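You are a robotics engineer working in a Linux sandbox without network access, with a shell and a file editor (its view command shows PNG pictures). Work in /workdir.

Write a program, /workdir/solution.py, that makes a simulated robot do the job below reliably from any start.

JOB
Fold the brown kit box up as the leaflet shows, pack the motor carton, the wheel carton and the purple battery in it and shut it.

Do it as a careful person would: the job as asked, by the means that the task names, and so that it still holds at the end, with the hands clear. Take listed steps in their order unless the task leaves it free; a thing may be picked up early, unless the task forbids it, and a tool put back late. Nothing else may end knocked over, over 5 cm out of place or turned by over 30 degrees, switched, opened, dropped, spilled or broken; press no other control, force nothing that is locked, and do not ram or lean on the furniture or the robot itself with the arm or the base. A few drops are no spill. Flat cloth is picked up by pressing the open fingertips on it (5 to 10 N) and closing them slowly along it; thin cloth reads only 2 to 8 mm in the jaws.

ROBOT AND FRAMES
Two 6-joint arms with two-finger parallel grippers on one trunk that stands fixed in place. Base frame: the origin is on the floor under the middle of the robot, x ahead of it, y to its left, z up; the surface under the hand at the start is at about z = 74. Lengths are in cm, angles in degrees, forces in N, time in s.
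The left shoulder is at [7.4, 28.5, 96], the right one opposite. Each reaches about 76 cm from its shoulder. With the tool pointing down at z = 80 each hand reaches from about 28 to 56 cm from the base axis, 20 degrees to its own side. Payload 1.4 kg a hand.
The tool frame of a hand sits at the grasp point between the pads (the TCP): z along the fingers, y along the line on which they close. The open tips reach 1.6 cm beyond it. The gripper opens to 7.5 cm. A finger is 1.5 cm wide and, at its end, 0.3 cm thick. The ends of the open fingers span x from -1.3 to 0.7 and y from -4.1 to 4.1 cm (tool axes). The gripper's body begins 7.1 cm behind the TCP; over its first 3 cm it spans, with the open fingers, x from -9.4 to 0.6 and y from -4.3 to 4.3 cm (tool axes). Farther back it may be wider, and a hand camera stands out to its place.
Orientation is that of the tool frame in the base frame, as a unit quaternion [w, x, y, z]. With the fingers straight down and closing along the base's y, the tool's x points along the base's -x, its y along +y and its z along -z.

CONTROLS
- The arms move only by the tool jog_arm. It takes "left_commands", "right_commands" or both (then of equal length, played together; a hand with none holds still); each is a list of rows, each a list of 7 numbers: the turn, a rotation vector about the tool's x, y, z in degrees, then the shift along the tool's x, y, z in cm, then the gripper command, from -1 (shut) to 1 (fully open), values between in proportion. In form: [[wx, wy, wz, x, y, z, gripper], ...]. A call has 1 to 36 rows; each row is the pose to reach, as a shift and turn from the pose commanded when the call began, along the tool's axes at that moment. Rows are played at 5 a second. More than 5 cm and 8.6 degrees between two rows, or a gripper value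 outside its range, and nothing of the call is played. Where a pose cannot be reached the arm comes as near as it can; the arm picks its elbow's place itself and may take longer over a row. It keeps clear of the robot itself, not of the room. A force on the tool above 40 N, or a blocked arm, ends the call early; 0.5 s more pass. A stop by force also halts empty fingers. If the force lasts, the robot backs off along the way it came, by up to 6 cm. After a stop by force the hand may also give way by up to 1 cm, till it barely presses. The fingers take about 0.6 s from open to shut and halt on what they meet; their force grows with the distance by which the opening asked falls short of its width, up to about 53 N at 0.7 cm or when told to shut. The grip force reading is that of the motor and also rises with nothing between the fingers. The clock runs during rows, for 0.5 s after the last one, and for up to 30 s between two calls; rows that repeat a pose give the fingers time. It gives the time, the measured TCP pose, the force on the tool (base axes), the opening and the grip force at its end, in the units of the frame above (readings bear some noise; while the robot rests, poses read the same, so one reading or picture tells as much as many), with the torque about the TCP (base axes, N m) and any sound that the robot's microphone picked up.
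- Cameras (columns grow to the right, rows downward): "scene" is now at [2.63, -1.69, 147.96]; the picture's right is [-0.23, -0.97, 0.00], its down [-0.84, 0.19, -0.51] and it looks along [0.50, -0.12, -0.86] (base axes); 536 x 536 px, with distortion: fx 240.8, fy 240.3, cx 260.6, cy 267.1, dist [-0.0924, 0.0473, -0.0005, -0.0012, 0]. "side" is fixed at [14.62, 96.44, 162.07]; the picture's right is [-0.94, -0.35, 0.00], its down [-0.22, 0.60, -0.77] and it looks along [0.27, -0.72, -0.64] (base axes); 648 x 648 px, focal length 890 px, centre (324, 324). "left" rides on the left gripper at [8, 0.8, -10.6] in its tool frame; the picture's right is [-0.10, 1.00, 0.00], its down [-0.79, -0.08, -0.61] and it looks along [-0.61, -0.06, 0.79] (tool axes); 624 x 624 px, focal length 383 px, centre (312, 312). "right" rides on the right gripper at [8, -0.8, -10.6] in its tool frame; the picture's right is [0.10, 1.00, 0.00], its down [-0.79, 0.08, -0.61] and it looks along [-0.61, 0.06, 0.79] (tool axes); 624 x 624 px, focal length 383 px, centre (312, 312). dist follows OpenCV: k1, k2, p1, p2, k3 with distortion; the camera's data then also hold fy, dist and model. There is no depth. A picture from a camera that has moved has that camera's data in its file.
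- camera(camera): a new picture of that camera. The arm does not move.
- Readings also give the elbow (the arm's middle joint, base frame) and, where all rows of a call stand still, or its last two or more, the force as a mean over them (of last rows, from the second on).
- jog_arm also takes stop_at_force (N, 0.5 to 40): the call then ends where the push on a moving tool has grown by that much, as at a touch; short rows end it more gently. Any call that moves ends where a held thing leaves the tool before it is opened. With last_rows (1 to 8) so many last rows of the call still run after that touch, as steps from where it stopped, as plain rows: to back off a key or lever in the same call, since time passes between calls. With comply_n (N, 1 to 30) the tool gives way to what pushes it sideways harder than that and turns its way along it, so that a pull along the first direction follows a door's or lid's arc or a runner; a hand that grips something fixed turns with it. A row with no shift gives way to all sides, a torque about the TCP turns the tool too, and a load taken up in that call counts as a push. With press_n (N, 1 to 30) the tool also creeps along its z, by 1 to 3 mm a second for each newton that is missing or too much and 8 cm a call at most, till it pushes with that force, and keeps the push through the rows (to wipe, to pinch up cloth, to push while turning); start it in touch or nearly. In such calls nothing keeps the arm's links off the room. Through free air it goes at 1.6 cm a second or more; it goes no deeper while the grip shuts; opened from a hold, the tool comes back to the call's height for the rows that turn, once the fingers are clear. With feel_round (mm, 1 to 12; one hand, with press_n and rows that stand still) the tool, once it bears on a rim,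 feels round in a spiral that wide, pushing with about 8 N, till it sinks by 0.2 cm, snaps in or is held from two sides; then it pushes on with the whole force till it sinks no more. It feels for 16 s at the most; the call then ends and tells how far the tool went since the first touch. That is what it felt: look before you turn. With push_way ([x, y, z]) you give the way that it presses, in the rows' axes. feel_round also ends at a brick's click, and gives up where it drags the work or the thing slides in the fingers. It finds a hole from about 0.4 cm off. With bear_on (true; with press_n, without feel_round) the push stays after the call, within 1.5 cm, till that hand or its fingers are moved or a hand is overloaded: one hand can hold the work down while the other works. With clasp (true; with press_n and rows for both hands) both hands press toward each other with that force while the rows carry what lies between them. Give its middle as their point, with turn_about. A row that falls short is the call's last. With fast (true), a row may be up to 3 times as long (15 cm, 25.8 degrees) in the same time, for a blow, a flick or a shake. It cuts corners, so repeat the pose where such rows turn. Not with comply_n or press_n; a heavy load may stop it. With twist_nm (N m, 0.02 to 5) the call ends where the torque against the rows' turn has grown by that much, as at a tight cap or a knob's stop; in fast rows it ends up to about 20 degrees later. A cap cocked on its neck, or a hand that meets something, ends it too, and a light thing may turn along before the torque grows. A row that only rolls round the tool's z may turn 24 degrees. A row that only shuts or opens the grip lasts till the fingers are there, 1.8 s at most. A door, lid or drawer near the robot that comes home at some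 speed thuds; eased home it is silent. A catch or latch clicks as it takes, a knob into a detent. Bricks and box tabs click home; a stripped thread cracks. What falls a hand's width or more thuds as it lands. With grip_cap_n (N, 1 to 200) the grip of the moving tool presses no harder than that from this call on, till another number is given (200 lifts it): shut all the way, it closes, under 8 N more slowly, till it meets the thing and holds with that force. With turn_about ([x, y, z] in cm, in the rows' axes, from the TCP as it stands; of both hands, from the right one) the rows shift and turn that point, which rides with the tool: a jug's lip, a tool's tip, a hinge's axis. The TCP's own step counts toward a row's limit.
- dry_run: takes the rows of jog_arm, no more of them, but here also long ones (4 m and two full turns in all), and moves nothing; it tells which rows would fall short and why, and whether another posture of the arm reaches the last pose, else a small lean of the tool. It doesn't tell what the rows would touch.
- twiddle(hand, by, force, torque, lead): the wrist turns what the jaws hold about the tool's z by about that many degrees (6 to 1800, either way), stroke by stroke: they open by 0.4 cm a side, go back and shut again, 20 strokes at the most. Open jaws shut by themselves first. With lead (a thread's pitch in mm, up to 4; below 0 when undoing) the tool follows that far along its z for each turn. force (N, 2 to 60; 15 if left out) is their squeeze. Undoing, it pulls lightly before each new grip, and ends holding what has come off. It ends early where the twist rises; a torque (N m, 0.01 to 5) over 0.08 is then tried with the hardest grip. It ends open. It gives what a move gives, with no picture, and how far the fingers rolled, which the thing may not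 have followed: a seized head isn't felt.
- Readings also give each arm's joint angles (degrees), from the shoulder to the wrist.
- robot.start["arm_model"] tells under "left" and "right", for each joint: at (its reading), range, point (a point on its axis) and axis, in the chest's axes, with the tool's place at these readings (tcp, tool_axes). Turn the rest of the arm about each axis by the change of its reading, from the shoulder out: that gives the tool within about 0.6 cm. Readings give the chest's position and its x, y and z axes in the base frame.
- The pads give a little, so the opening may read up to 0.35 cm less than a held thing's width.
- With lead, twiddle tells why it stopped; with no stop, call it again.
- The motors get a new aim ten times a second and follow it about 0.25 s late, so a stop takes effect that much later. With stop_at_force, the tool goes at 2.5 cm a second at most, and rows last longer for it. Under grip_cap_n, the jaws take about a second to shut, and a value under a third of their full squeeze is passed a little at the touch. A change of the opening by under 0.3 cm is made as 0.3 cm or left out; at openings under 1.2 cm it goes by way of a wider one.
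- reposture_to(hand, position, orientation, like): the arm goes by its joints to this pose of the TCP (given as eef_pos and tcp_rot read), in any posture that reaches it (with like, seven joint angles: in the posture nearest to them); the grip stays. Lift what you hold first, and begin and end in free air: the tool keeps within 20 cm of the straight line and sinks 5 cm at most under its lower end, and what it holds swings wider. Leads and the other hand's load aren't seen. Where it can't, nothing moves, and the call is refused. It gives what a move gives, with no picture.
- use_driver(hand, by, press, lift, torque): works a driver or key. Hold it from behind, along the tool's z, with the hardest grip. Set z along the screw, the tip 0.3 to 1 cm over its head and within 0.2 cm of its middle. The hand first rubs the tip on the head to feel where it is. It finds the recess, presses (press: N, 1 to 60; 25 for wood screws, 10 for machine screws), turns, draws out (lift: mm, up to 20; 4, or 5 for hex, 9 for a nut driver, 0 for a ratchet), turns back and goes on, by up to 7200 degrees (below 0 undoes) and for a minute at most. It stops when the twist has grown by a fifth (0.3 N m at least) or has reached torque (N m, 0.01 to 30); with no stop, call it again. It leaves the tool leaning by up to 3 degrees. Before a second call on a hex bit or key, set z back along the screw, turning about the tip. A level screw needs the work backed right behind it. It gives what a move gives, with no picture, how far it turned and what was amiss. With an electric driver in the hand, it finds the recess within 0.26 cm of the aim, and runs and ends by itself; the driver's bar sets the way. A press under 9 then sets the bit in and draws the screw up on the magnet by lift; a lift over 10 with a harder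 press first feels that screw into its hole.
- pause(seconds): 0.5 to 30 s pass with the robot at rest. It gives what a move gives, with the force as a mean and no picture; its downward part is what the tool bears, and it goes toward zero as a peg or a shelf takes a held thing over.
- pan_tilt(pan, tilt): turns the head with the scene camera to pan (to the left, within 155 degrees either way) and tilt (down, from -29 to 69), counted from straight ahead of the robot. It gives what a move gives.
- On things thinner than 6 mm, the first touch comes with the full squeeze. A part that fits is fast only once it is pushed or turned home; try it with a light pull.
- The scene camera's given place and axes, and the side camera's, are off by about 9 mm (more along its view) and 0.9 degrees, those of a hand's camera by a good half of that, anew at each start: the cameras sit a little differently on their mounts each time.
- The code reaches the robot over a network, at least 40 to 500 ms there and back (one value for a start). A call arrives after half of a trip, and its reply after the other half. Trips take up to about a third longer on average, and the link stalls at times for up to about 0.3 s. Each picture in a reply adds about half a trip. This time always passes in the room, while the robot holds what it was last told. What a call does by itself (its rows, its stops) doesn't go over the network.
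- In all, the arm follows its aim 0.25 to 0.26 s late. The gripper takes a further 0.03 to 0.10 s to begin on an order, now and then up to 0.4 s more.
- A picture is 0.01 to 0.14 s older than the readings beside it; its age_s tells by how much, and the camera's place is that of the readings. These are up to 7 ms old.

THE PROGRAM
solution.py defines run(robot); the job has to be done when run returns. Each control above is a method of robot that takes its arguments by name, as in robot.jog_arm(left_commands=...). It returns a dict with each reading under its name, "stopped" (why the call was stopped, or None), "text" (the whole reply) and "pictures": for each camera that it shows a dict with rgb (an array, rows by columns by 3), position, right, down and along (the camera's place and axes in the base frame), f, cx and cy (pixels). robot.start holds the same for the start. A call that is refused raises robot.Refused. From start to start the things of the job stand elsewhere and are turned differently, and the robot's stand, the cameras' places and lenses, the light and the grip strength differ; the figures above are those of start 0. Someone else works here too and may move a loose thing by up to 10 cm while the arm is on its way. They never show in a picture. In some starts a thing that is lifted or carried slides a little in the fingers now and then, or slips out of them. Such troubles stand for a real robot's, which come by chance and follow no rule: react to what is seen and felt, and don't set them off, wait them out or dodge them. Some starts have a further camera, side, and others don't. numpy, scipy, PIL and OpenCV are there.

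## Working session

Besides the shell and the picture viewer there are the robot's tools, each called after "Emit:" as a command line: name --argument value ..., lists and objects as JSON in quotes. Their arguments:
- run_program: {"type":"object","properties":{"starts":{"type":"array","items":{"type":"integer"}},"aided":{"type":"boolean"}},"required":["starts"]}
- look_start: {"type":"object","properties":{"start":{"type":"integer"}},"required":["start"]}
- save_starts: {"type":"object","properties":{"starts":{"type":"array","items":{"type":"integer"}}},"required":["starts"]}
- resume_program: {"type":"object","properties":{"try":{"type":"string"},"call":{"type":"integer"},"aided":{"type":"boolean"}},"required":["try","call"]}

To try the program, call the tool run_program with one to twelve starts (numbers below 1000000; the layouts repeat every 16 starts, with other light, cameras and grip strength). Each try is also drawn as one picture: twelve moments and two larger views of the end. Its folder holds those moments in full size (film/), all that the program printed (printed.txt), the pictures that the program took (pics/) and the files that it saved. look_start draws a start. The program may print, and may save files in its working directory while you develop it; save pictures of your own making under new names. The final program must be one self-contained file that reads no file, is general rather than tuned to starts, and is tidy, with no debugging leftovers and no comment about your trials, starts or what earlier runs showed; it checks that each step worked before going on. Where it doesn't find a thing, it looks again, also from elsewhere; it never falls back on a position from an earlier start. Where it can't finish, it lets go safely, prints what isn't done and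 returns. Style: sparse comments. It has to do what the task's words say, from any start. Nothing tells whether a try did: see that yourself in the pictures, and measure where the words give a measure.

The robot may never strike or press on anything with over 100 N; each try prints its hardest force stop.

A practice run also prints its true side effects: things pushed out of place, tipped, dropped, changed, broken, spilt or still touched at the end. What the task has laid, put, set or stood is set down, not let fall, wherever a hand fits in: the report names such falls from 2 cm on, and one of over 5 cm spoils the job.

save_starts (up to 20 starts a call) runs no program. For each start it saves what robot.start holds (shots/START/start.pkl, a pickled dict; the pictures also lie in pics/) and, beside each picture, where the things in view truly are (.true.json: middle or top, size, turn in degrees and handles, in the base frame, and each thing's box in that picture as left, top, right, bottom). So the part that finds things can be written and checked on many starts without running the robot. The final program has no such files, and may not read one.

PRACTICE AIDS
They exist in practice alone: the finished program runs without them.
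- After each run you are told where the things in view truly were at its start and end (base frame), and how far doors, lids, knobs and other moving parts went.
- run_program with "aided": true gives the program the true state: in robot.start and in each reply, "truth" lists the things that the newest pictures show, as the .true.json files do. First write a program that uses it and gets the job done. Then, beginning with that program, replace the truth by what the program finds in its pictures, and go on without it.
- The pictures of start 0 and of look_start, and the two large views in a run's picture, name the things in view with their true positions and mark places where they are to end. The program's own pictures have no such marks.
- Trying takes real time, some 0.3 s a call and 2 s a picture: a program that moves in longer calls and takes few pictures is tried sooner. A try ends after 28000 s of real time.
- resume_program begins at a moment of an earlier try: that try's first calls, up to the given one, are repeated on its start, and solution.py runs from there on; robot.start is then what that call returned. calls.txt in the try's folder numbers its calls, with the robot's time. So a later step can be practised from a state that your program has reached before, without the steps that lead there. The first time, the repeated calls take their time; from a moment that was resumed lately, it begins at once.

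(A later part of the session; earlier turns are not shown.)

```bash
cd /workdir && cat dev/body.py dev/sight.py
```

```text
TABLE = 74.0
OPEN = 7.5
TIP = V(0, 0, 1.6)
SLACK = V(0.26, 1.25, 0.76, 0.71, 0.70, 0.63)  # degrees that friction keeps each joint short of its command
STIFF = V(80, 80, 80, 10, 10, 10)  # N m per radian
BULK = V(1.8, 1.8, 1.8, 1.8, 3, 4.5, 3.5, 3.7, 4, 5, 3.5)
STAND = V(16, 89.3)  # front and top of the plate that the arms stand on
MAST = V(3, 5)  # half depth and half width of the post that bears the head
FLEX = 0.1  # share of a joint's give under load that its reading does not show


class Trouble(Exception):
    pass


class Aim:
    """A true pose of the tool, given by the place p of its point `at`, with the opening and the force to exert there."""
    def __init__(s, p, R, gap=0.0, F=(0, 0, 0), at=TIP):
        s.p, s.R, s.gap, s.F, s.at = np.array(p, float), R, gap, np.array(F, float), np.array(at, float)

    @property
    def tcp(s):
        return s.p - s.R @ s.at

    def but(s, **changes):
        return Aim(**{**vars(s), **changes})

    def on(s, at):
        return s.but(p=s.tcp + s.R @ at, at=at)

    def shifted(s, *d):
        return s.but(p=s.p + np.ravel(d))

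    def eased(s, shift=0.0):
        return s.but(p=s.p + shift, F=np.zeros(3))

    def about(s, point, axis, degrees):
        turn = rot(axis, degrees)
        return s.but(p=point + turn @ (s.p - point), R=turn @ s.R)

    def towards(s, other, t):
        mix = lambda a, b: a + (b - a) * t
        return Aim(mix(s.p, other.p), s.R @ turned(rotvec(s.R.T @ other.R) * t), mix(s.gap, other.gap), mix(s.F, other.F), mix(s.at, other.at))


class Arm:
    """One arm, with the measured errors of its joints and of its camera's mount."""
    def __init__(s, name, reading):
        s.name = name
        s.offset, s.mount, s.blind, s.table = np.zeros(6), np.zeros(6), False, None
        s.slack, s.sag, s.lags = SLACK.copy(), np.zeros(6), []
        s.read(reading)
        s.rest()

    def read(s, reading):
        q = ik(s.name, np.array(reading[s.name + '_eef_pos'], float), quat_R(reading[s.name + '_tcp_rot']))
        s.q = np.delete(reading[s.name + '_joint angles'], 2) if q is None else q
        s.gap = reading[s.name + '_finger_gap']

    def rest(s):
        s.sent, s.way, s.unsure = s.q, np.zeros(6), True
        s.aim = Aim(*fk(s.name, s.q + s.offset), s.gap, at=np.zeros(3)).on(TIP)

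    def strain(s):
        """Degrees by which the load keeps each joint from its command."""
        return s.sent + s.sag - s.q - s.way * s.slack

    def pose(s):
        return fk(s.name, s.q + s.offset - FLEX * s.strain())

    def place(s, at=None):
        p, R = s.pose()
        return p + R @ (s.aim.at if at is None else at)

    def joints(s, aim):
        q = ik(s.name, aim.tcp, aim.R)
        return None if q is None else q - s.offset

    def room(s, aim):
        """Degrees left to the nearest joint limit."""
        q = s.joints(aim)
        return -99.0 if q is None else min((q - LIMITS[:, 0]).min(), (LIMITS[:, 1] - q).min())

    def margin(s, aim):
        """The room in the joints, or less if camera or wrist come near the robot itself, the leaflet or the wall."""
        room = s.room(aim)
        if room < 1:
            return room - 50
        balls = s.bulk(aim)
        gaps = np.minimum(*(np.linalg.norm(np.maximum(beyond, 0), axis=1) for beyond in (balls[:, ::2] - STAND, abs(balls[:, :2]) - MAST)))
        if s.table:
            gaps = np.minimum(gaps, s.table.clearance(balls))
        return min(room, 4 * (gaps - BULK).min())

    def free(s, aim, room=6):
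        return s.margin(aim) > room

    def bulk(s, aim):
        """The middles of balls with the radii BULK that stand for fingers, camera, gripper, wrist and forearm."""
        p, axes, (_, elbow, bend, wrist, R) = fk(s.name, s.joints(aim), True)
        fingers = [(x, y * aim.gap, z) for x, z in ((-1.5, -3), (-6, -6)) for y in (-0.5, 0.5)]
        hand = p + np.array(fingers + [(8, 0, -11), (-4.4, 0, -9), (-4.4, 0, -13)]) @ axes.T
        return np.vstack([hand, wrist, wrist + 5.5 * R[:, 2], bend, 0.7 * bend + 0.3 * elbow])

    def reachable(s, aim, room=4):
        """The aim, with the fingers tipped outward, upright or inward as far as the arm needs it."""
        axes = np.cross(aim.p - (6, 30 * SIDE[s.name], 0), Z), np.cross(Z, aim.R[:, 2]) + 1e-6, Y
        best = -50, aim
        for tip, axis in itertools.product(range(25), axes):
            tipped = aim.but(R=rot(axis, tip) @ aim.R)
            margin = s.margin(tipped)
            if margin > room:
                return tipped
            if margin - tip / 8 > best[0]:
                best = margin - tip / 8, tipped
        return best[1]

    def levers(s, q, at):
        J = jacobian(s.name, q + s.offset)
        return 0.573 * J[:3].T + np.cross(J[3:].T, fk(s.name, q + s.offset)[1] @ at / 100)

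    def commands(s, aims):
        """Joint commands that reach the aims against friction and press with their force."""
        before, way, out = s.joints(s.aim), s.way, []
        for aim in (s.reachable(a, 1.5) for a in aims):
            if s.room(aim) < 1.0:
                raise Trouble(f'the {s.name} hand cannot reach {aim.p.round(1)}')
            q = s.joints(aim)
            way, before = np.clip(way + (q - before) / 0.15, -1, 1), q
            push = np.degrees(s.levers(q, aim.at) @ aim.F / STIFF) * (1 + FLEX) if aim.F.any() else 0
            out.append((np.clip(q + way * s.slack - s.sag + push, LIMITS[:, 0] + 0.3, LIMITS[:, 1] - 0.3), way, aim))
        return out

    def learn(s):
        """Refits friction and sag from where the arm has come to rest in free air."""
        s.lags.append((s.way, s.q - s.sent + s.way * SLACK))
        way, lag = map(np.array, zip(*s.lags[-30:]))
        for j in range(6):
            A = np.c_[-way[:, j], np.ones(len(way))] * (abs(way[:, j, None]) > 0.9)
            more, s.sag[j] = np.linalg.solve(A.T @ A + np.diag([0.7, 1.5]), A.T @ lag[:, j])
            s.slack[j] = SLACK[j] + more

    def force(s):
        """The force exerted at the aim's point, from the joints' springs less their friction."""
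        torque = STIFF * np.radians(s.strain())
        w = 1 / (STIFF * np.radians(s.slack))
        return np.linalg.lstsq(s.levers(s.q, s.aim.at) * w[:, None], torque * w, rcond=None)[0]

    def camera(s, q, eye, offset=None, mount=None):
        p, R = fk(s.name, q + (s.offset if offset is None else offset))
        mount = s.mount if mount is None else mount
        return p + R @ (eye[0] + mount[:3]), R @ turned(mount[3:]) @ eye[1]


class Body:
    def __init__(s, robot):
        s.robot, s.head, s.table, s.clicks = robot, None, None, 0
        s.arm = {h: Arm(h, robot.start) for h in HANDS}

    def use(s, table):
        s.table = table
        for arm in s.arm.values():
            arm.table = table

    def call(s, control, **arguments):
        try:
            reply = getattr(s.robot, control)(**arguments)
        except s.robot.Refused as why:
            raise Trouble(f'{control} was refused: {why}')
        s.clicks += sum(line.count('click') for line in reply['text'].splitlines() if line.startswith('heard'))
        for arm in s.arm.values():
            if arm.name + '_eef_pos' in reply:
                arm.read(reply)
        return reply

    def settle(s, hand, aim):
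        """Goes to the aim through free air, and so learns the commanded pose anew."""
        arm = s.arm[hand]
        before, goal = arm.q, arm.joints(aim)
        if goal is None:
            raise Trouble(f'the {hand} hand cannot reach {aim.p.round(1)}')
        p, R = fk(hand, goal)
        s.call('reposture_to', hand=hand, position=p.tolist(), orientation=R_quat(R))
        arm.sent, arm.way, arm.unsure = goal, np.clip((goal - before) / SLACK, -1, 1), False
        arm.aim = Aim(*arm.pose(), arm.aim.gap, at=np.zeros(3)).on(TIP)

    def recover(s, hands=HANDS):
        """Draws the hands back from whatever they touch."""
        hands = [h for h in hands if s.arm[h].unsure or s.arm[h].aim.p[2] < TABLE + 19.5]
        rows = {h + '_commands': [[0, 0, 0, 0, 0, -back, min(s.arm[h].gap + 1.5, OPEN) / 3.75 - 1] for back in (0, 0, 2, 4, 6)] for h in hands}
        if rows:
            s.call('jog_arm', **rows, grip_cap_n=200)
        for h in hands:
            arm = s.arm[h]
            for shift in (0, 2, 5), (4, 4, 4), (2, 9, 8):
                arm.rest()
                with contextlib.suppress(Trouble):
                    s.settle(h, arm.reachable(arm.aim.shifted(V(1, SIDE[h], 1) * shift)))
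                    break

    def go(s, step=2.0, turn=4.5, rows=1, hold=0, by_joints=False, **options):
        """Moves the named hands together through an aim or a list of aims each."""
        goals = {h: options.pop(h) for h in HANDS if h in options}
        goals = {h: [s.arm[h].aim, *map(s.arm[h].reachable, g if isinstance(g, list) else [g])] for h, g in goals.items()}
        paths = {h: [] for h in goals}
        for k in range(max(map(len, goals.values())) - 1):
            legs = {h: (g[min(k, len(g) - 1)], g[min(k + 1, len(g) - 1)]) for h, g in goals.items()}
            n = max(max(np.linalg.norm(b.tcp - a.tcp) / step, np.linalg.norm(rotvec(a.R.T @ b.R)) / turn,
                        np.linalg.norm(b.F - a.F) / 2.5, rows) for a, b in legs.values())
            for h, (a, b) in legs.items():
                shares = np.linspace(0, 1, math.ceil(n) + 1)[1:]
                if by_joints:
                    q0, q1 = ik(h, a.tcp, a.R), ik(h, b.tcp, b.R)
                    if q1 is None:
                        raise Trouble(f'the {h} hand cannot reach {b.p.round(1)}')
                    paths[h] += [Aim(*fk(h, q0 + (q1 - q0) * t), b.gap, at=np.zeros(3)).on(b.at) for t in shares]
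                else:
                    paths[h] += [a.towards(b, t) for t in shares]
        return s.play({h: p + p[-1:] * hold for h, p in paths.items()}, **options)

    def play(s, paths, carrying=False, **options):
        """Plays the aims row by row. Card sliding between the fingers ends a call, but only counts as a loss when carrying."""
        hands = list(paths)
        now, plan = [(s.arm[h].sent,) for h in hands], []
        for k, row in enumerate(zip(*[s.arm[h].commands(paths[h]) for h in hands])):
            poses = [(fk(h, a[0]), fk(h, b[0])) for h, a, b in zip(hands, now, row)]
            n = math.ceil(max(max(np.linalg.norm(a[0] - b[0]) / 4.6, np.linalg.norm(rotvec(a[1].T @ b[1])) / 8.0, 1) for a, b in poses))
            plan += [(k, [(a[0] + (b[0] - a[0]) * (i + 1) / n, *b[1:]) for a, b in zip(now, row)]) for i in range(n)]
            now = row
        size = math.ceil(len(plan) / math.ceil(len(plan) / 36))
        for first in range(0, len(plan), size):
            numbers, part = zip(*plan[first:first + size])
            commands = {}
            for k, h in enumerate(hands):
                p0, R0 = fk(h, s.arm[h].sent)
                rows = [(*fk(h, row[k][0]), row[k][2].gap) for row in part]
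                commands[h + '_commands'] = [[*rotvec(R0.T @ R).tolist(), *(R0.T @ (p - p0)).tolist(), float(np.clip(gap / 3.75 - 1, -1, 1))]
                                             for p, R, gap in rows]
            reply = s.call('jog_arm', **commands, **options)
            for h, last in zip(hands, part[-1]):
                s.arm[h].sent, s.arm[h].way, s.arm[h].aim = last
            if reply['stopped'] or 'out of reach' in reply['text']:
                paths = {h: paths.get(h, [arm.aim] * len(paths[hands[0]])) for h, arm in s.arm.items()}
                for arm in s.arm.values():
                    arm.rest()
                row = re.search(r'row (\d+)', reply['stopped'] or '')
                if carrying or not row or 'left the tool' not in reply['stopped']:
                    raise Trouble(reply['stopped'] or 'a move fell short')
                done = numbers[min(int(row.group(1)), len(part)) - 1]
                return s.play({h: p[done + 1:] or p[-1:] for h, p in paths.items()}, **options)
        return reply

    def swing(s, **goals):
        s.go(step=3.0, turn=5.5, hold=2, by_joints=True, **goals)
        for h in goals:
            arm = s.arm[h]
            if arm.unsure or abs(arm.strain()).max() > 2:
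                s.settle(h, arm.aim)
            else:
                arm.learn()

    def view(s, camera):
        view = cardish(View(s.call('camera', camera=camera)['pictures'][camera]))
        view.arm = s.arm.get(camera)
        if view.arm:
            view.q = view.arm.q
            p, R = fk(camera, view.q)
            view.eye = R.T @ (view.p - p), R.T @ view.R
            view.p, view.R = view.arm.camera(view.q, view.eye)
            view.free *= ~np.array(view.arm.blind)
        elif s.head:
            view.p, view.R = s.head
        return view


PARKED = {'left': Aim((27, 42, 98), DOWN, OPEN), 'right': Aim((27, -32, 98), DOWN, OPEN)}


class Box:
    """Where the box is believed to stand, and how far each panel is folded."""
    def __init__(s, *place):
        s.angles, s.tries, s.shoves = {n: 0.0 for n in NAMES[1:]}, collections.Counter(), 0
        s.move(*place)

    def move(s, x, y, yaw, tilt=0.0):
        """The tilt is about the front wall's foot."""
        s.place, s.tilt, s.R = V(x, y, yaw), tilt, rot(Z, yaw) @ rot(X, tilt)
        s.o = V(x, y, TABLE) + (s.R - rot(Z, yaw)) @ V(0, 8.8, 0)

    def moved(s, *place):
        other = Box(*place)
        other.angles, other.tries, other.shoves = dict(s.angles), s.tries, s.shoves
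        return other

    def way_to(s, goal):
        here = V(*s.place, s.tilt)
        return [s.moved(*(here + (V(*goal, 0)[:4] - here) * t)) for t in np.linspace(0, 1, 6)[1:]]

    def folded(s, angles):
        other = s.moved(*s.place, s.tilt)
        other.angles.update(angles)
        return other

    def outline(s):
        return placed(s.angles)[2] @ s.R.T + s.o

    def at(s, *uvw):
        return s.o + s.R @ np.ravel(uvw)

    def local(s, p):
        return (p - s.o) @ s.R

    def aim(s, p, R, gap=0.0, F=(0, 0, 0), at=TIP):
        return Aim(s.at(p), s.R @ R, gap, s.R @ F, at)


def fit_blank(view, guesses, spread, sigmas):
    """The camera's pose over the flat blank: score, pose, and the information on shifts and turns about a point ahead of it."""
    best = None
    ahead = view.R[:, 2] * 15
    for x, y, yaw in guesses:
        B = rot(Z, yaw)
        pivot, arm, R = B.T @ (view.p + ahead - (x, y, TABLE)), -B.T @ ahead, B.T @ view.R
        state = lambda d: ([(pivot + d[:3] + turned(d[3:]) @ arm, turned(d[3:]) @ R)], {})
        d, info, _, (score,) = refine([view], state, np.zeros(6), spread, sigmas)
        if best is None or score.sum() > best[0].sum():
            best = score, state(d)[0][0], info
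    return best if len(best[0]) > 50 and best[0].mean() > 0.85 else None


def find_blank(body):
    """The flat blank as the scene camera places it, the view, and that camera's pose in the blank's frame."""
    for pan, tilt in ((None, None), (10, 55), (-10, 62), (25, 62)):
        if pan is not None:
            body.call('pan_tilt', pan=pan, tilt=tilt)
        view = body.view('scene')
        guesses = search(view, V(42, 8, TABLE), 26, np.arange(-180, 180, 2), 3)
        fit = fit_blank(view, guesses, V(3, 3, 1, 0.7, 0.7, 3), (2, 1.5, 1, 1))
        if fit:
            p, R = fit[1]
            yaw = rotvec(view.R @ R.T)[2]
            aside = rot(Z, yaw) @ (p - R[:, 2] * p[2] / R[2, 2])
            return Box(*(view.ground(view.K[:2, 2], TABLE) - aside)[:2], yaw), view, fit[1]
    raise Trouble('the flat box was not found')


def fingertips(arm, views):
    """The ends of the open fingers in the picture and on the tool. The hand is dark in every view, and is masked from now on."""
    red = np.max([cv2.GaussianBlur(v.rgb[..., 0].astype(np.float32), (0, 0), 0.5) for v in views], 0)
    arm.blind = cv2.dilate((red < 0.58 * np.median(red[:len(red) // 3])).astype(np.uint8), np.ones((11, 11))) > 0
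    ends, found = np.array([(0.5, s * (OPEN / 2 + 0.15), 1.55) for s in (-1, 1)]), []
    for corner in views[0].project(ends, views[0].eye).astype(int) - 40:
        w = cv2.resize(red[corner[1]:corner[1] + 90, corner[0]:corner[0] + 80], None, fx=4, fy=4, interpolation=cv2.INTER_CUBIC)
        dark = w < (np.percentile(w[200:], 5) + np.median(w[:200])) / 2
        labels = cv2.connectedComponents(cv2.morphologyEx(dark.astype(np.uint8), cv2.MORPH_OPEN, np.ones((9, 9))))[1]
        ys, xs = np.nonzero(labels == np.bincount(labels[-1], minlength=2)[1:].argmax() + 1)
        if not len(ys):
            raise Trouble('a fingertip does not show in its camera')
        found.append(corner + V(xs[ys < ys.min() + 16].mean() + 0.5, ys.min()) / 4 - 0.5)
    return np.array(found), ends


def survey_poses(arm, box, count):
    """Poses over the blank that differ widely in their joints, the first looking straight down."""
    poses = []
    for v, out, across, roll in itertools.product((-6, 8), (0.1, 0.5, 0.9), (-0.5, 0, 0.5), (-90, -45, 0, 45, 90)):
        target = box.at(0, v, 0)
        radial = unit(target - (6, 30 * SIDE[arm.name], TABLE))
        R = tool(radial * out + np.cross(Z, radial) * across - Z, rot(Z, roll) @ -radial)
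        aim = Aim(target - R[:, 2] * 11 / math.sqrt(-R[2, 2]) - R[:, 0] * 2, R, OPEN)
        parts = aim.p + np.array([(8, 0, -12), (-9, 0, -12), (0, 0, -20)]) @ R.T
        if arm.free(aim, 12) and parts[:, 0].min() > 24 and parts[:, 2].min() > TABLE + 10:
            poses.append((aim, arm.joints(aim), (R @ V(-0.3, 0, 0.95))[2]))
    if len(poses) < count:
        raise Trouble(f'the box is out of the {arm.name} hand\'s reach')
    chosen = [min(poses, key=lambda p: p[2])]
    while len(chosen) < count:
        chosen.append(max(poses, key=lambda p: min(np.linalg.norm((p[1] - c[1]) * (2, 2, 2, 1, 1, 0.6)) for c in chosen)))
    return [c[0] for c in chosen]


def adjust(body, box, rough, sightings, tips):
    """Fits the joints' errors, the cameras' mounts and the blank's place to all that was seen."""
    def misses(x):
        B, out = rot(Z, x[2]), [(x[:3] - rough) / (1.5, 1.5, 0.9)]
        for h, errors in zip(HANDS, x[3:].reshape(2, 12)):
            out.append(errors / np.repeat([3.5, 0.5, 0.5], [6, 3, 3]))
            for view, (p, R), weight in sightings[h]:
                P, C = view.arm.camera(view.q, view.eye, errors[:6], errors[6:])
                P, C = B.T @ (P - (*x[:2], TABLE)), B.T @ C
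                out.append(weight @ np.r_[P + 15 * C[:, 2] - p - 15 * R[:, 2], rotvec(C @ R.T)])
            if h in tips:
                view, pixels, ends = tips[h]
                out.append((view.project(ends, (view.eye[0] + errors[6:9], turned(errors[9:]) @ view.eye[1])) - pixels).ravel())
        return np.concatenate(out)
    x = np.concatenate([box.place] + [np.r_[a.offset, a.mount] for a in body.arm.values()])
    x = least_squares(misses, x, loss='soft_l1', f_scale=2.0, x_scale='jac', max_nfev=30).x
    box.move(*x[:3])
    for arm, errors in zip(body.arm.values(), x[3:].reshape(2, 12)):
        arm.offset, arm.mount = errors[:6], errors[6:]
        arm.aim = Aim(*fk(arm.name, arm.sent - arm.way * arm.slack + arm.sag + arm.offset), arm.aim.gap, at=np.zeros(3)).on(TIP)
    return misses(x)


def calibrate(body, box):
    rough, sightings, tips = box.place, {h: [] for h in HANDS}, {}
    for h, arm in body.arm.items():
        views = []
        for aim in survey_poses(arm, box, 10):
            body.swing(**{h: aim})
            view = body.view(h)
            views.append(view)
            fit = fit_blank(view, [box.place], V(1, 1, 1, 2, 2, 2), (6, 4, 3, 2, 1.5, 1)) if sightings[h] else None
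            fit = fit or fit_blank(view, search(view, box.o, 7, box.place[2] + np.arange(-12, 13, 1.5), 4), V(3, 3, 3, 6, 6, 3), (10, 8, 6, 4, 3, 2, 1.5, 1, 1))
            if fit:
                noise = np.linalg.inv(fit[2] + 1e-3 * np.eye(6)) + np.diag(np.repeat([0.12, 0.3], 3) ** 2)
                sightings[h].append((view, fit[1], np.linalg.cholesky(np.linalg.inv(noise)).T))
                if len(sightings[h]) >= 6:
                    tips[h] = (view, *fingertips(arm, views))
                m = adjust(body, box, rough, sightings, tips)
                print(h, len(fit[0]), round(fit[0].mean(), 2), 'rms', np.sqrt((m ** 2).mean()).round(2), arm.offset.round(1), arm.mount.round(2), box.place.round(2))  #DEV
            else: print(h, 'missed')  #DEV
            if h in tips:
                break
        else:
            raise Trouble(f'the {h} camera did not make out the flat box')
        body.swing(**{h: PARKED[h]})


class Table:
    """The x of the table's near edge and of the leaflet's foot, the y of its right end, and the places that other things cover."""
    ys = np.arange(-62, 66, 0.5)

    def __init__(s, view, box):
        P = np.stack(np.broadcast_arrays(*np.meshgrid(np.arange(12, 80, 0.5), s.ys), TABLE), -1)
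        red, blue = (view.sample(view.rgb[..., k].astype(np.float32), view.project(P)) + 8 for k in (0, 2))
        warm = 1 - blue / red
        usual = lambda a: np.median(a[(abs(P[..., 0] - box.o[0]) < 8) & (warm > 0.25)])
        wood = (warm > 0.7 * usual(warm)) & (red > 0.4 * usual(red))
        uncovered = (abs(box.local(P)[..., :2] - (0, 7.4)) > (15.5, 28)).any(-1) & (P[..., 1] > -42)
        rise = np.maximum(cv2.filter2D(red - blue, -1, V(-1, -1, 0, 1, 1)[None]), 0) * uncovered
        lines = itertools.product(np.arange(12, 56, 0.5), np.arange(-0.16, 0.161, 0.01))
        column, _ = max(lines, key=lambda l: rise[np.arange(len(s.ys)), np.round(l[0] + l[1] * (s.ys - 12)).astype(int)].sum())
        s.edge = max(P[0, 0, 0] + column / 2, STAND[0] + 6)
        bare = ((warm > 0.85 * usual(warm)) & wood & (P[..., 0] > s.edge)).sum(1) > 12
        s.end = s.ys[s.ys < -38][~bare[s.ys < -38]].max(initial=-62)
        beside = (P[..., 0] > s.edge + 1) & (abs(P[..., 1] - 5) < 41) & (abs(box.local(P)[..., :2] - (0, 7.4)) > (12, 25)).any(-1)
        solid = lambda mask: cv2.morphologyEx((mask & beside).astype(np.uint8), cv2.MORPH_OPEN, np.ones((3, 3))) > 0
        white = solid((warm < 0.7 * usual(warm)) & (blue > 1.3 * usual(blue)) & (P[..., 0] > 44))
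        s.things = P[solid(warm < 0.1) | white][:, :2]
        labels = cv2.connectedComponents(white.astype(np.uint8))[1]
        leaflet = labels == np.bincount(labels[white], minlength=2)[1:].argmax() + 1
        s.foot = cv2.erode(np.where(leaflet, P[..., 0], 200).min(1), np.ones((17, 1))).ravel()

    def clearance(s, points):
        """How far the points keep from a wall at the table's end and from the leaflet, which leans back and is 27 cm high."""
        x, y, z = (points - TABLE * Z).T
        return np.minimum(np.maximum((np.interp(y, s.ys, s.foot) - x) * 0.88 + z * 0.47, z - 27), y - s.end + 3)

    def gap(s, place, low, high):
        """How far the things keep from a rectangle in the frame of a box at that place; below zero if they reach into it."""
        q = (s.things - place[:2]) @ rot(Z, place[2])[:2, :2]
        return np.maximum(low - q, q - high).max(1).min(initial=9)

    def spot(s, box, x, y, near, low, high):
        """The place closest to (x, y) that lies `near` behind the edge and has the rectangle free; None if the box stands about as well."""
        def cost(p, spare=0.0):
            short = np.maximum(V(s.edge + near - p[0], -s.gap(p, low, high)) + spare, 0)
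            return ((p[0] - x) / 3) ** 2 + ((p[1] - y) / 3.5) ** 2 + (((p[2] + 180) % 360 - 180) / 5) ** 2 + (short * (short + 1.5)).sum()
        best = min((V(a, b, 0) for a in np.arange(32, 46.1, 0.5) for b in np.arange(4, 19.1, 0.5)), key=lambda p: cost(p, 0.6))
        return best if cost(box.place) > cost(best) + 1.5 + 1.5 * box.shoves ** 2 else None


def survey(body):
    """Finds the blank and draws it to where it will be folded; there it serves to calibrate the arms and the cameras."""
    for h in HANDS:
        body.settle(h, PARKED[h])
    for _ in range(12):
        box, view, _ = find_blank(body)
        body.use(Table(view, box))
        before, goal = box.place, tray_place(body, box)
        print('scene', before, goal)  #DEV
        try:
            if goal is not None and off(box, goal, 3, 9):
                drag(body, box, goal)
            else:
                calibrate(body, box)
                again, view, (p, R) = find_blank(body)
                if not off(again, before, 0.8, 1.5):
                    body.head = view.p, view.R = box.at(p), box.R @ R
                    body.use(Table(view, box))
                    return box
        except Trouble as why:
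            print(f'survey: {why}')
            body.recover()
        body.swing(**PARKED)
    raise Trouble('the flat box could not be brought into reach and measured')


ITEMS = {'motor carton': (6.2, 3.2, 3.0), 'wheel carton': (4.4, 4.4, 2.4), 'purple battery': (4.8, 2.6, 1.7)}


class Item:
    """A thing to pack: its length, width and height as it lies, the middle of its underside, and its turn."""
    def __init__(s, name):
        s.name, s.size, s.foot, s.yaw = name, V(*ITEMS[name]), None, 0.0

    def __str__(s):
        return s.name

    def put(s, foot, yaw):
        s.foot, s.yaw = foot, yaw

    def corners(s):
        return s.foot + np.array(list(itertools.product((-0.5, 0.5), (-0.5, 0.5), (0, 1)))) * s.size @ rot(Z, s.yaw).T

    def packed(s, box):
        q = box.local(s.corners())
        return (abs(q[:, :2] - (0, 0.5)) < (7.7, 6.7)).all() and q[:, 2].max() < 4.3

    def crowded(s, grip):
        return 0
```

```bash
cd /workdir && sed -n 1,330p dev/job.py
```

```text
OTHER = {'left': 'right', 'right': 'left'}
WORKER = {'left': 'right', 'right': 'left'}  # the hand that folds each side wall
P = {}  #DEV
SLIP = 1.15  # the fingertips travel that much farther than the card they drag
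LOCKED = {'front wall': 89.5, 'wall top': 84.2, 'inner wall': 95.5, 'left side': 91, 'right side': 91, 'left front ear': 89.6, 'right front ear': 89.6}
sin, cos = lambda a: math.sin(math.radians(a)), lambda a: math.cos(math.radians(a))


class Crease:
    """A crease in the box's frame at a place along it, with the way out along the flat panel and the way it folds."""
    def __init__(s, box, name, along, length):
        parent, hinge, _ = PANELS[name]
        R, t = frames(box.angles)[parent]
        n = V(*hinge[2:], 0)
        s.o = R @ (V(hinge[0], hinge[1], CARD / 2) + abs(np.cross(n, Z)) * along) + t
        s.n, s.up, s.length, s.name = R @ n, R @ Z, length, name
        s.t = np.cross(s.n, s.up)

    def way(s, angle):
        return s.n * cos(angle) + s.up * sin(angle)

    def at(s, angle, radius=None):
        """A point on the outer face of the panel, folded that far."""
        return s.o + s.way(angle) * (radius or s.length) - s.way(angle + 90) * CARD / 2


def leaning(hand, degrees, out=0):
    """The fingers lean away from the other hand and close across the box."""
    return tool(V(math.tan(math.radians(out)), -SIDE[hand] * math.tan(math.radians(degrees)), -1), SIDE[hand] * Y)


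def overlook(box, hand, x=-7):
    """A place above the box from which the hand's camera looks along it."""
    height = max(TABLE + 20, box.outline()[:, 2].max() + 7) if hand == 'left' else TABLE + 20
    return Aim((min(box.place[0] + x, 47 + 2 * SIDE[hand]), box.place[1] + 17 * SIDE[hand] + 2, height), tool(V(0.1, 0, -1), V(x / 50, SIDE[hand], 0)), OPEN)


def home(body, box, hands, x=-7):
    low = {h: body.arm[h].aim.eased() for h in hands if body.arm[h].aim.p[2] < TABLE + 9}
    if low:
        body.go(**{h: aim.shifted(0, 3 * SIDE[h], TABLE + 10 - aim.p[2]) for h, aim in low.items()})
    body.swing(**{h: overlook(box, h, x) for h in hands})


def drag(body, box, goal):
    """Slides the blank under a fingertip of each hand, a limited way towards the goal."""
    table = body.table
    middle = lambda place: V(*Box(*place).at(0, 7.4, 0)[:2], place[2])
    here, way = middle(box.place), middle(goal) - middle(box.place)
    way[2] = (way[2] + 180) % 360 - 180
    way[2] = np.clip(way[2], -36, 36)
    span = np.abs(np.array([(12, 20), (8, 26.5)]) @ [abs(cos(here[2] + way[2])), abs(sin(here[2] + way[2]))]).max()
    if span > 21:
        way[0] = np.clip(table.things[abs(table.things[:, 1] - here[1]) < 14, 0].min(initial=80) - 30, table.edge + 8, 42) - here[0]
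    way[:2] *= min(1, 12 / max(np.linalg.norm(way[:2]), 1))
    stages = [Box(*(m[:2] - rot(Z, m[2])[:2, 1] * 7.4), m[2]) for m in (here + way * t for t in np.linspace(0, SLIP, 5))]
    spots = [(u, v) for u in (-4, 0, 4) for v in (-6, 0, 6, 12, 18, 24)]
    spots += [(u, v) for u in (-11.5, 11.5) for v in (-4, 4) if abs(box.place[2]) > 45]
    choices = {}
    for h in HANDS:
        R = tool(V(0.15, -0.3 * SIDE[h], -1), -X)
        tracks = [[Aim(b.at(*spot, CARD), R) for b in stages] for spot in spots]
        choices[h] = [t for t in tracks if all(a.p[0] > table.edge + 2 and body.arm[h].free(body.arm[h].reachable(a, 7)) for a in t[::2])]
    merit = lambda pair: min(24, *(a.p[1] - b.p[1] for a, b in zip(*pair))) + 0.2 * min(20, *(body.arm[h].room(a) for h, t in zip(HANDS, pair) for a in t[::4]))
    pair = max(itertools.product(*choices.values()), key=merit, default=None)
    if pair is None:
        raise Trouble('the blank is out of reach')
    paths = {}
    for h, track in zip(HANDS, pair):
        a, b = track[0], track[-1]
        pull = 7 * (0.5 * (b.p - a.p) / max(np.linalg.norm(b.p - a.p), 1) - Z)
        paths[h] = [a.shifted(7 * Z), a, a.but(F=-7 * Z), *(t.but(F=pull) for t in track), b.but(F=pull), b.but(F=-7 * Z), b, b.shifted(4 * Z)]
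    body.swing(**{h: p[0] for h, p in paths.items()})
    body.go(**{h: p[1:-2] for h, p in paths.items()}, step=1)
    box.move(*(box.place + (stages[-1].place - box.place) / SLIP))
    state(body, box, 'dragged', *HANDS)  #DEV
    body.go(**{h: p[-2:] for h, p in paths.items()}, step=1)


def holder(box, hand, u, v, lean=40, turn=0, gap=4.0):
    """The aim that sets a hand on the card and presses it down lightly."""
    return box.aim((u, v, CARD), rot(Z, turn) @ leaning(hand, lean), gap, -9 * Z, V(0.6, 0, 1.6))


def push(body, hand, aims, hold, press=18, **options):
    """One hand goes through the aims while the other holds the card down against it; both end with a light load."""
    held = [hold.but(F=-press * Z - a.F * (0.6, 0.6, 0)) for a in aims[:-1]]
    body.go(**{hand: aims, OTHER[hand]: held + [hold]}, **options)


def land(body, hand, aims, hold):
    """Brings one hand down through the aims and sets the other on the card."""
    body.swing(**{hand: aims[0].eased(5 * Z), OTHER[hand]: hold.eased(5 * Z)})
    body.go(**{hand: aims, OTHER[hand]: [hold.eased(), hold]}, step=1.2)


def leave(body, rise=6):
    body.go(**{h: [a.aim.eased(), a.aim.eased(rise * Z)] for h, a in body.arm.items()}, step=1.5)


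def start_far_side(body, box, along=2.9):
    """Starts the far wall's crease by pushing on the edge of its back ear: bent up, the ear is a lever."""
    c, gap = Crease(box, 'right side', 8.33, 4.55), 5.0
    R = rot(c.t, -8) @ leaning('left', 32)
    pad = V(0.6, np.sign(R[:, 1] @ c.n) * gap / 2, 1.6)

    def aim(wall, ear, inward, across, below=0.0):
        edge = c.at(wall) + along * (Y * cos(ear) + c.way(wall + 90) * sin(ear))
        return box.aim(edge - below * Z, R, gap, c.way(wall + 90) * across - c.way(wall) * inward, pad)
    hold = holder(box, 'right', -6.5, 7.3 + along, 35, -40)
    out = box.R @ c.n
    beside = aim(0, 0, 0, -2).shifted(0.6 * out)
    engage = [aim(0, 0, 4, -4)] + [aim(0, 0, 8, -5)] * 3 + [aim(0, 0, 8, -1)]
    land(body, 'left', [beside.eased(Z), beside], hold)
    state(body, box, 'landed', 'left')  #DEV
    if box.angles['right back ear'] < 12:
        push(body, 'left', engage + [aim(3, 7, 7, 1), aim(8, 24, 6, 2), aim(10, 50, 5, 2), aim(10, 50, 0, 0).shifted(Z)], hold, step=0.7)
        state(body, box, 'ear', 'left')  #DEV
        body.go(left=[aim(10, 50, 0, 0).shifted(2 * out + Z), beside.eased(Z + 0.3 * out), beside], step=1.2)
        state(body, box, 'again', 'left')  #DEV
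    sweep = [aim(wall, ear, 9.5, 2.2, 0.5) for wall, ear in ((6, 20), (12, 32), (20, 42), (30, 45), (45, 45), (45, 45))]
    push(body, 'left', engage + sweep + [aim(35, 45, 0, 0).shifted(out)], hold, step=0.6)
    state(body, box, 'start', 'left')  #DEV
    body.go(left=aim(25, 45, 0, 0).shifted(2.5 * out), right=[hold.eased(), hold.eased(V(0, -3, 3))])
    leave(body)
    box.angles.update({'right side': 16, 'right back ear': 18})


def raise_side(body, box, side):
    """Sweeps a started side wall up with a pad against its edge, far enough to be gripped."""
    hand, name = WORKER[side], side + ' side'
    s = SIDE[hand]
    c = Crease(box, name, 2.5 * s, 4.8)
    first = box.angles[name]
    depth = min(c.at(first)[2], 1.3)

    def aim(a):
        gap = np.interp(a, (20, 45, 70), (6, 3.2, 2.4))
        R = rot(c.t, -4 if s > 0 else -12) @ leaning(hand, 32, np.interp(a, (20, 60), (8, 16)) if s > 0 else 0)
        slope = min(np.interp(a - first, (0, 12), (-25 if first < 16 else -5, 14)), 90 - a)
        force = c.way(180 - slope) * np.interp(a, (25, 50, 90, 110), (8, 6.5, 6.5, 7.5))
        return box.aim(c.at(a) - Z * np.interp(a, (40, 90), (depth, 1.3)), R, gap, force, V(0.6, np.sign(R[:, 1] @ c.n) * gap / 2, 1.6))
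    hold = holder(box, OTHER[hand], -5 * s, -2.2 * s, 38, -25 if s > 0 else -5)
    beside = aim(first).eased(0.7 * box.R @ c.n)
    land(body, hand, [beside.shifted(Z), beside], hold)
    angles = np.r_[first, first, np.arange(first, 45, 4), np.arange(50, 111, 10), 110, 110]
    push(body, hand, [aim(a) for a in angles] + [aim(95).eased()], hold, step=0.9)
    state(body, box, 'sweep', hand)  #DEV
    body.go(**{hand: [aim(a).eased() for a in (80, 65, 50)]})
    leave(body)
    box.angles[name] = 50


def wall_grip(box, side, angle, v=7.9, lean=22, tilt=0.0, hand='left'):
    """A hand shut on a side wall, with the floor tilted up about the near crease."""
    wall, near = Crease(box, side + ' side', v, 4.8), Crease(box, 'left side', v, 4.8)
    foot = near.o + rot(wall.t, tilt) @ (wall.o - near.o)
    return box.aim(foot + wall.way(angle) * 2.3, rot(wall.t, angle - 90) @ leaning(hand, lean), 0, -2 * Z, V(0.6, 0, 1.6))


def take_wall(body, box, side, angle, hand='left', **where):
    """The jaws come down astride a leaning wall and draw it upright; only under a force limit do they follow it that far."""
    grip, now = wall_grip(box, side, angle, hand=hand, **where), box.angles[side + ' side']
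    out, low = 4.8 * cos(now), max(4.8 * sin(now) - 2.5, 0.6)
    around = grip.eased(box.R @ V(-SIDE[side] * (out / 2 - 2.3 * cos(angle) - 0.1), 0, low - 2.3)).but(gap=abs(out) + 3.5)
    body.swing(**{OTHER[hand]: overlook(box, OTHER[hand]).shifted(0, -9 * SIDE[hand], 0)})
    body.swing(**{hand: around.shifted(7 * Z)})
    body.go(**{hand: around}, step=1)
    body.go(**{hand: around.but(gap=abs(out) + 1)}, rows=2)
    body.go(**{hand: grip}, hold=3, grip_cap_n=50)
    body.go(**{hand: grip}, grip_cap_n=200)
    state(body, box, 'pinched', hand)  #DEV
    if not pinching(body, hand):
        raise Trouble(f'the {side} side was missed')
    return grip


def set_crease(body, seconds=30):
    """A crease that is held shut for a while springs back less."""
    body.call('pause', seconds=seconds)


def bend_side(body, box, side):
    """Bends a side wall far over with the wrist, so that it springs back to upright. The box is turned as the wrist needs it."""
    hand, top = WORKER[side], 152 + 2 * SIDE[side]
    arm, where = body.arm[hand], dict(hand=hand, v=2.5 * SIDE[hand], lean=10 if hand == 'left' else 41)

    def roll(change):
        b = box.moved(*(box.place + change))
        grips = (wall_grip(b, side, a, **where).but(F=-4 * Z) for a in np.arange(top - 64, top + 1, 4))
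        fits = not change.any() or body.table.gap(b.place, (-14, -19), (10, 34)) > 0 and b.place[0] > body.table.edge + 7
        return list(itertools.takewhile(lambda grip: arm.free(grip, 3), grips)) if fits else []
    changes = [V(x, 0, yaw) for x, yaw in itertools.product((0, -2, 2, 4), (0, -4, -8, -12, -16, 5))]
    over = max(map(roll, sorted(changes, key=lambda c: abs(c) @ (1, 0, 0.4))), key=len)
    upright = take_wall(body, box, side, 88, **where)
    body.go(**{hand: [upright, *over]}, hold=2)
    state(body, box, f'over {top - 68 + 4 * len(over):.0f}', hand)  #DEV
    set_crease(body)
    state(body, box, 'held', hand)  #DEV
    body.go(**{hand: [*over[::-1], upright]})
    let_go(body, hand, 3.5)
    box.angles.update({side + ' side': 88, side + ' front ear': -15, side + ' back ear': -15 if side == 'left' else -4})


def tow(body, box, goal):
    """Moves the box by its far wall."""
    where = dict(v=2.5, lean=15)
    take_wall(body, box, 'right', 88, **where)
    beyond = goal + np.clip(goal - box.place, -0.4, 0.4)
    body.go(left=[wall_grip(b, 'right', 88, **where) for b in box.way_to(beyond)], hold=2)
    box.move(*goal)
    let_go(body, 'left')


def let_go(body, hand, gap=3.0):
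    aim = body.arm[hand].aim.eased()
    body.go(**{hand: [aim, aim.but(gap=gap), aim.but(gap=gap), aim.but(gap=gap).shifted(-6 * aim.R[:, 2])]}, rows=2)


def pinching(body, hand):
    return 0.1 < body.arm[hand].gap < 0.5


def start_near_side(body, box, tilt=70):
    """Holds the near wall on the table and swings the rest of the blank up about its crease."""
    hold = box.aim((-10.9, -3, CARD), leaning('right', 20, np.interp(box.place[0], (34.5, 37), (5, 12))), 0, -15 * Z, V(0.6, 0, 1.6))
    take_wall(body, box, 'right', 90)
    body.swing(right=hold.eased(5 * Z))
    body.go(right=[hold.eased(), hold.but(F=-9 * Z)], step=1.2)
    swing = [wall_grip(box, 'right', 90 + t / 3, tilt=t).eased() for t in np.linspace(0, tilt, 8)]
    body.go(left=swing, right=hold, hold=4)
    state(body, box, 'tilted', *HANDS)  #DEV
    body.go(left=swing[:2:-1], right=hold)
    body.go(right=[hold.eased(), hold.eased(V(-2, -3, 5))], step=1.2)
    body.go(left=swing[2::-1])
    state(body, box, 'down', *HANDS)  #DEV
    let_go(body, 'left')
    box.angles['left side'] = 28


def swing_ear(body, box, name, top=168):
    """Swings an ear in over the floor with a shut hand, well past square so that it stays there."""
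    hand = 'right' if 'front' in name else 'left'
    first = box.angles[name]
    c = Crease(box, name, 0, 4.2)
    c.o = c.o + c.t * (2.0 - c.o[2]) / c.t[2]
    R = leaning(hand, 31)

    def aim(a, push=1.5, clear=0.0):
        towards = c.way(a + 90)
        reach = max((R @ V(x, y, 0)) @ towards for x in (0.6, -1.6) for y in (0.6, -0.6))
        return box.aim(c.at(a) - towards * (reach + clear), R, 0, towards * push, V(0, 0, 1.6))
    beside = aim(first, 0, 2.0)
    body.swing(**{hand: beside.shifted(7 * Z)})
    body.go(**{hand: beside}, step=1.2)
    body.go(**{hand: [aim(a) for a in np.r_[np.arange(first, top, 12), top, top, top]]}, step=1.2)
    state(body, box, 'ear', hand)  #DEV
    body.go(**{hand: [aim(a, 0) for a in np.linspace(top, 75, 5)] + [aim(75, 0).shifted(7 * Z)]}, step=1.5)
    box.angles[name] = 90


def flatten(body, box, name):
    """Presses the front or back wall down on the table, since the ears pass only just above it."""
    hand, c = 'right' if 'front' in name else 'left', Crease(box, name, 0, 4.2)
    down = [box.aim(c.at(a) + CARD * Z, tool(V(0.3, -0.2 * SIDE[hand], -1), -X)) for a in np.linspace(box.angles[name], 0, 3)]
    body.swing(**{hand: down[0].shifted(8 * Z)})
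    body.go(**{hand: down + [down[-1].but(F=-11 * Z)] * 6 + [down[-1], down[-1].shifted(8 * Z)]}, step=1.2)
    box.angles[name] = 0


def fold_front_ear(body, box, side):
    if box.angles['front wall'] > 6 or box.tries['fold front ear ' + side] > 1:
        flatten(body, box, 'front wall')
    take_wall(body, box, side, 82, v=5.5, lean=32)
    swing_ear(body, box.folded({side + ' side': 82}), side + ' front ear')
    body.go(left=wall_grip(box, side, 94, v=5.5, lean=32), hold=2)
    let_go(body, 'left')
    box.angles.update({side + ' side': 88, side + ' front ear': 90})


def start_front(body, box, tilt=38):
    """Holds the front wall on the table and swings the rest of the box up about its crease."""
    hold = box.aim((2, -12.0, CARD), leaning('right', 36, 6), 0, -13 * Z, V(0.6, 0, 1.6))
    grip = take_wall(body, box, 'right', 90, v=5.5, lean=36)
    body.swing(right=hold.eased(8 * Z))
    body.go(right=[hold.eased(), hold.but(F=-9 * Z)], step=1.2)
    swing = [grip.eased().about(box.at(0, -8.65, 0), box.R @ X, t) for t in np.linspace(0, tilt, 6)]
    body.go(left=swing, right=hold, hold=3)
    state(body, box, 'tilted', *HANDS)  #DEV
    body.go(left=swing[:2:-1], right=hold)
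    body.go(right=[hold.eased(), hold.eased(V(0, -5, 8))], step=1.2)
    body.go(left=swing[2::-1] + [grip])
    state(body, box, 'down', *HANDS)  #DEV
    let_go(body, 'left')
    box.angles['front wall'] = 18


def on_flap(box, wall, top, inner, radius, force=0.0, slope=None, room=None, lean=20):
    """The right hand's inner fingertip on the inner wall; with room, the outer one stands that far from the front wall."""
    c = Crease(box.folded({'front wall': wall, 'wall top': top}), 'inner wall', 0, 4.45)
    front, total = Crease(box, 'front wall', 0, 4.8), wall + top + inner
    R = rot(X, lean) @ tool(V(0.04, 0, -1), -X)
    across = R[:, 1] * np.sign(R[1, 1])
    facing = inner + max(80 - total, 0)
    tip = c.at(inner) - (4.45 - radius) * c.way(facing)
    normal = front.way(wall + 90)
    gap = 0.0 if room is None else np.clip(((tip - front.at(wall)) @ normal + room) / (across @ normal), 0, OPEN)
    along = c.way(facing + 90) if slope is None else Y * cos(slope) + Z * sin(slope)
    return box.aim(tip, R, gap, along * force, V(-0.2, np.sign(R[1, 1]) * (gap / 2 + 0.3 * (total < 160)), 1.6))


def roll_front(body, box):
    """Pushes the front wall upright, rolls the inner wall over the ears, and squeezes the two till the tabs click."""
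    wall, top, inner = (box.angles[n] for n in ('front wall', 'wall top', 'inner wall'))
    hold = holder(box, 'left', 0, 3, 38, 0)
    beside = on_flap(box, wall, top, inner, 2.7).shifted(-2 * box.R @ Y)
    land(body, 'right', [beside.eased(2 * Z), beside], hold)
    up = [on_flap(box, a, top + 3, inner + 3, 2.3, 3, room=np.interp(a, (35, 85), (0, 5)) if a > 35 else None) for a in np.arange(wall, 86, 10)]
    over = [on_flap(box, 91, a, 8, 2.2, 4.5, -a * 1.05, 4.6 - a / 25) for a in (10, 25, 40, 55) if a > top]
    down = [on_flap(box, 91, *row) for row in (
        (70, 9, 2.3, 5.5, -72, 1.8), (85, 10, 2.4, 6.5, -80, 0.9), (92, 22, 2.6, 7, -80, 0.3), (94, 32, 2.8, 7, -75, 0.1, 15),
        (96, 42, 3.3, 6, -70, 0, 8), (96, 52, 4.2, 5, -70, 0, 3))]
    push(body, 'right', up + over + down + down[-1:] * 2, hold, step=0.6)
    body.go(right=astride(box, 0.5, 2.8).shifted(0.9 * box.R @ Y).but(F=-4 * Z), rows=3, hold=2)
    state(body, box, 'low', 'right')  #DEV
    seat_tabs(body, box, 0.5)
    leave(body)
```

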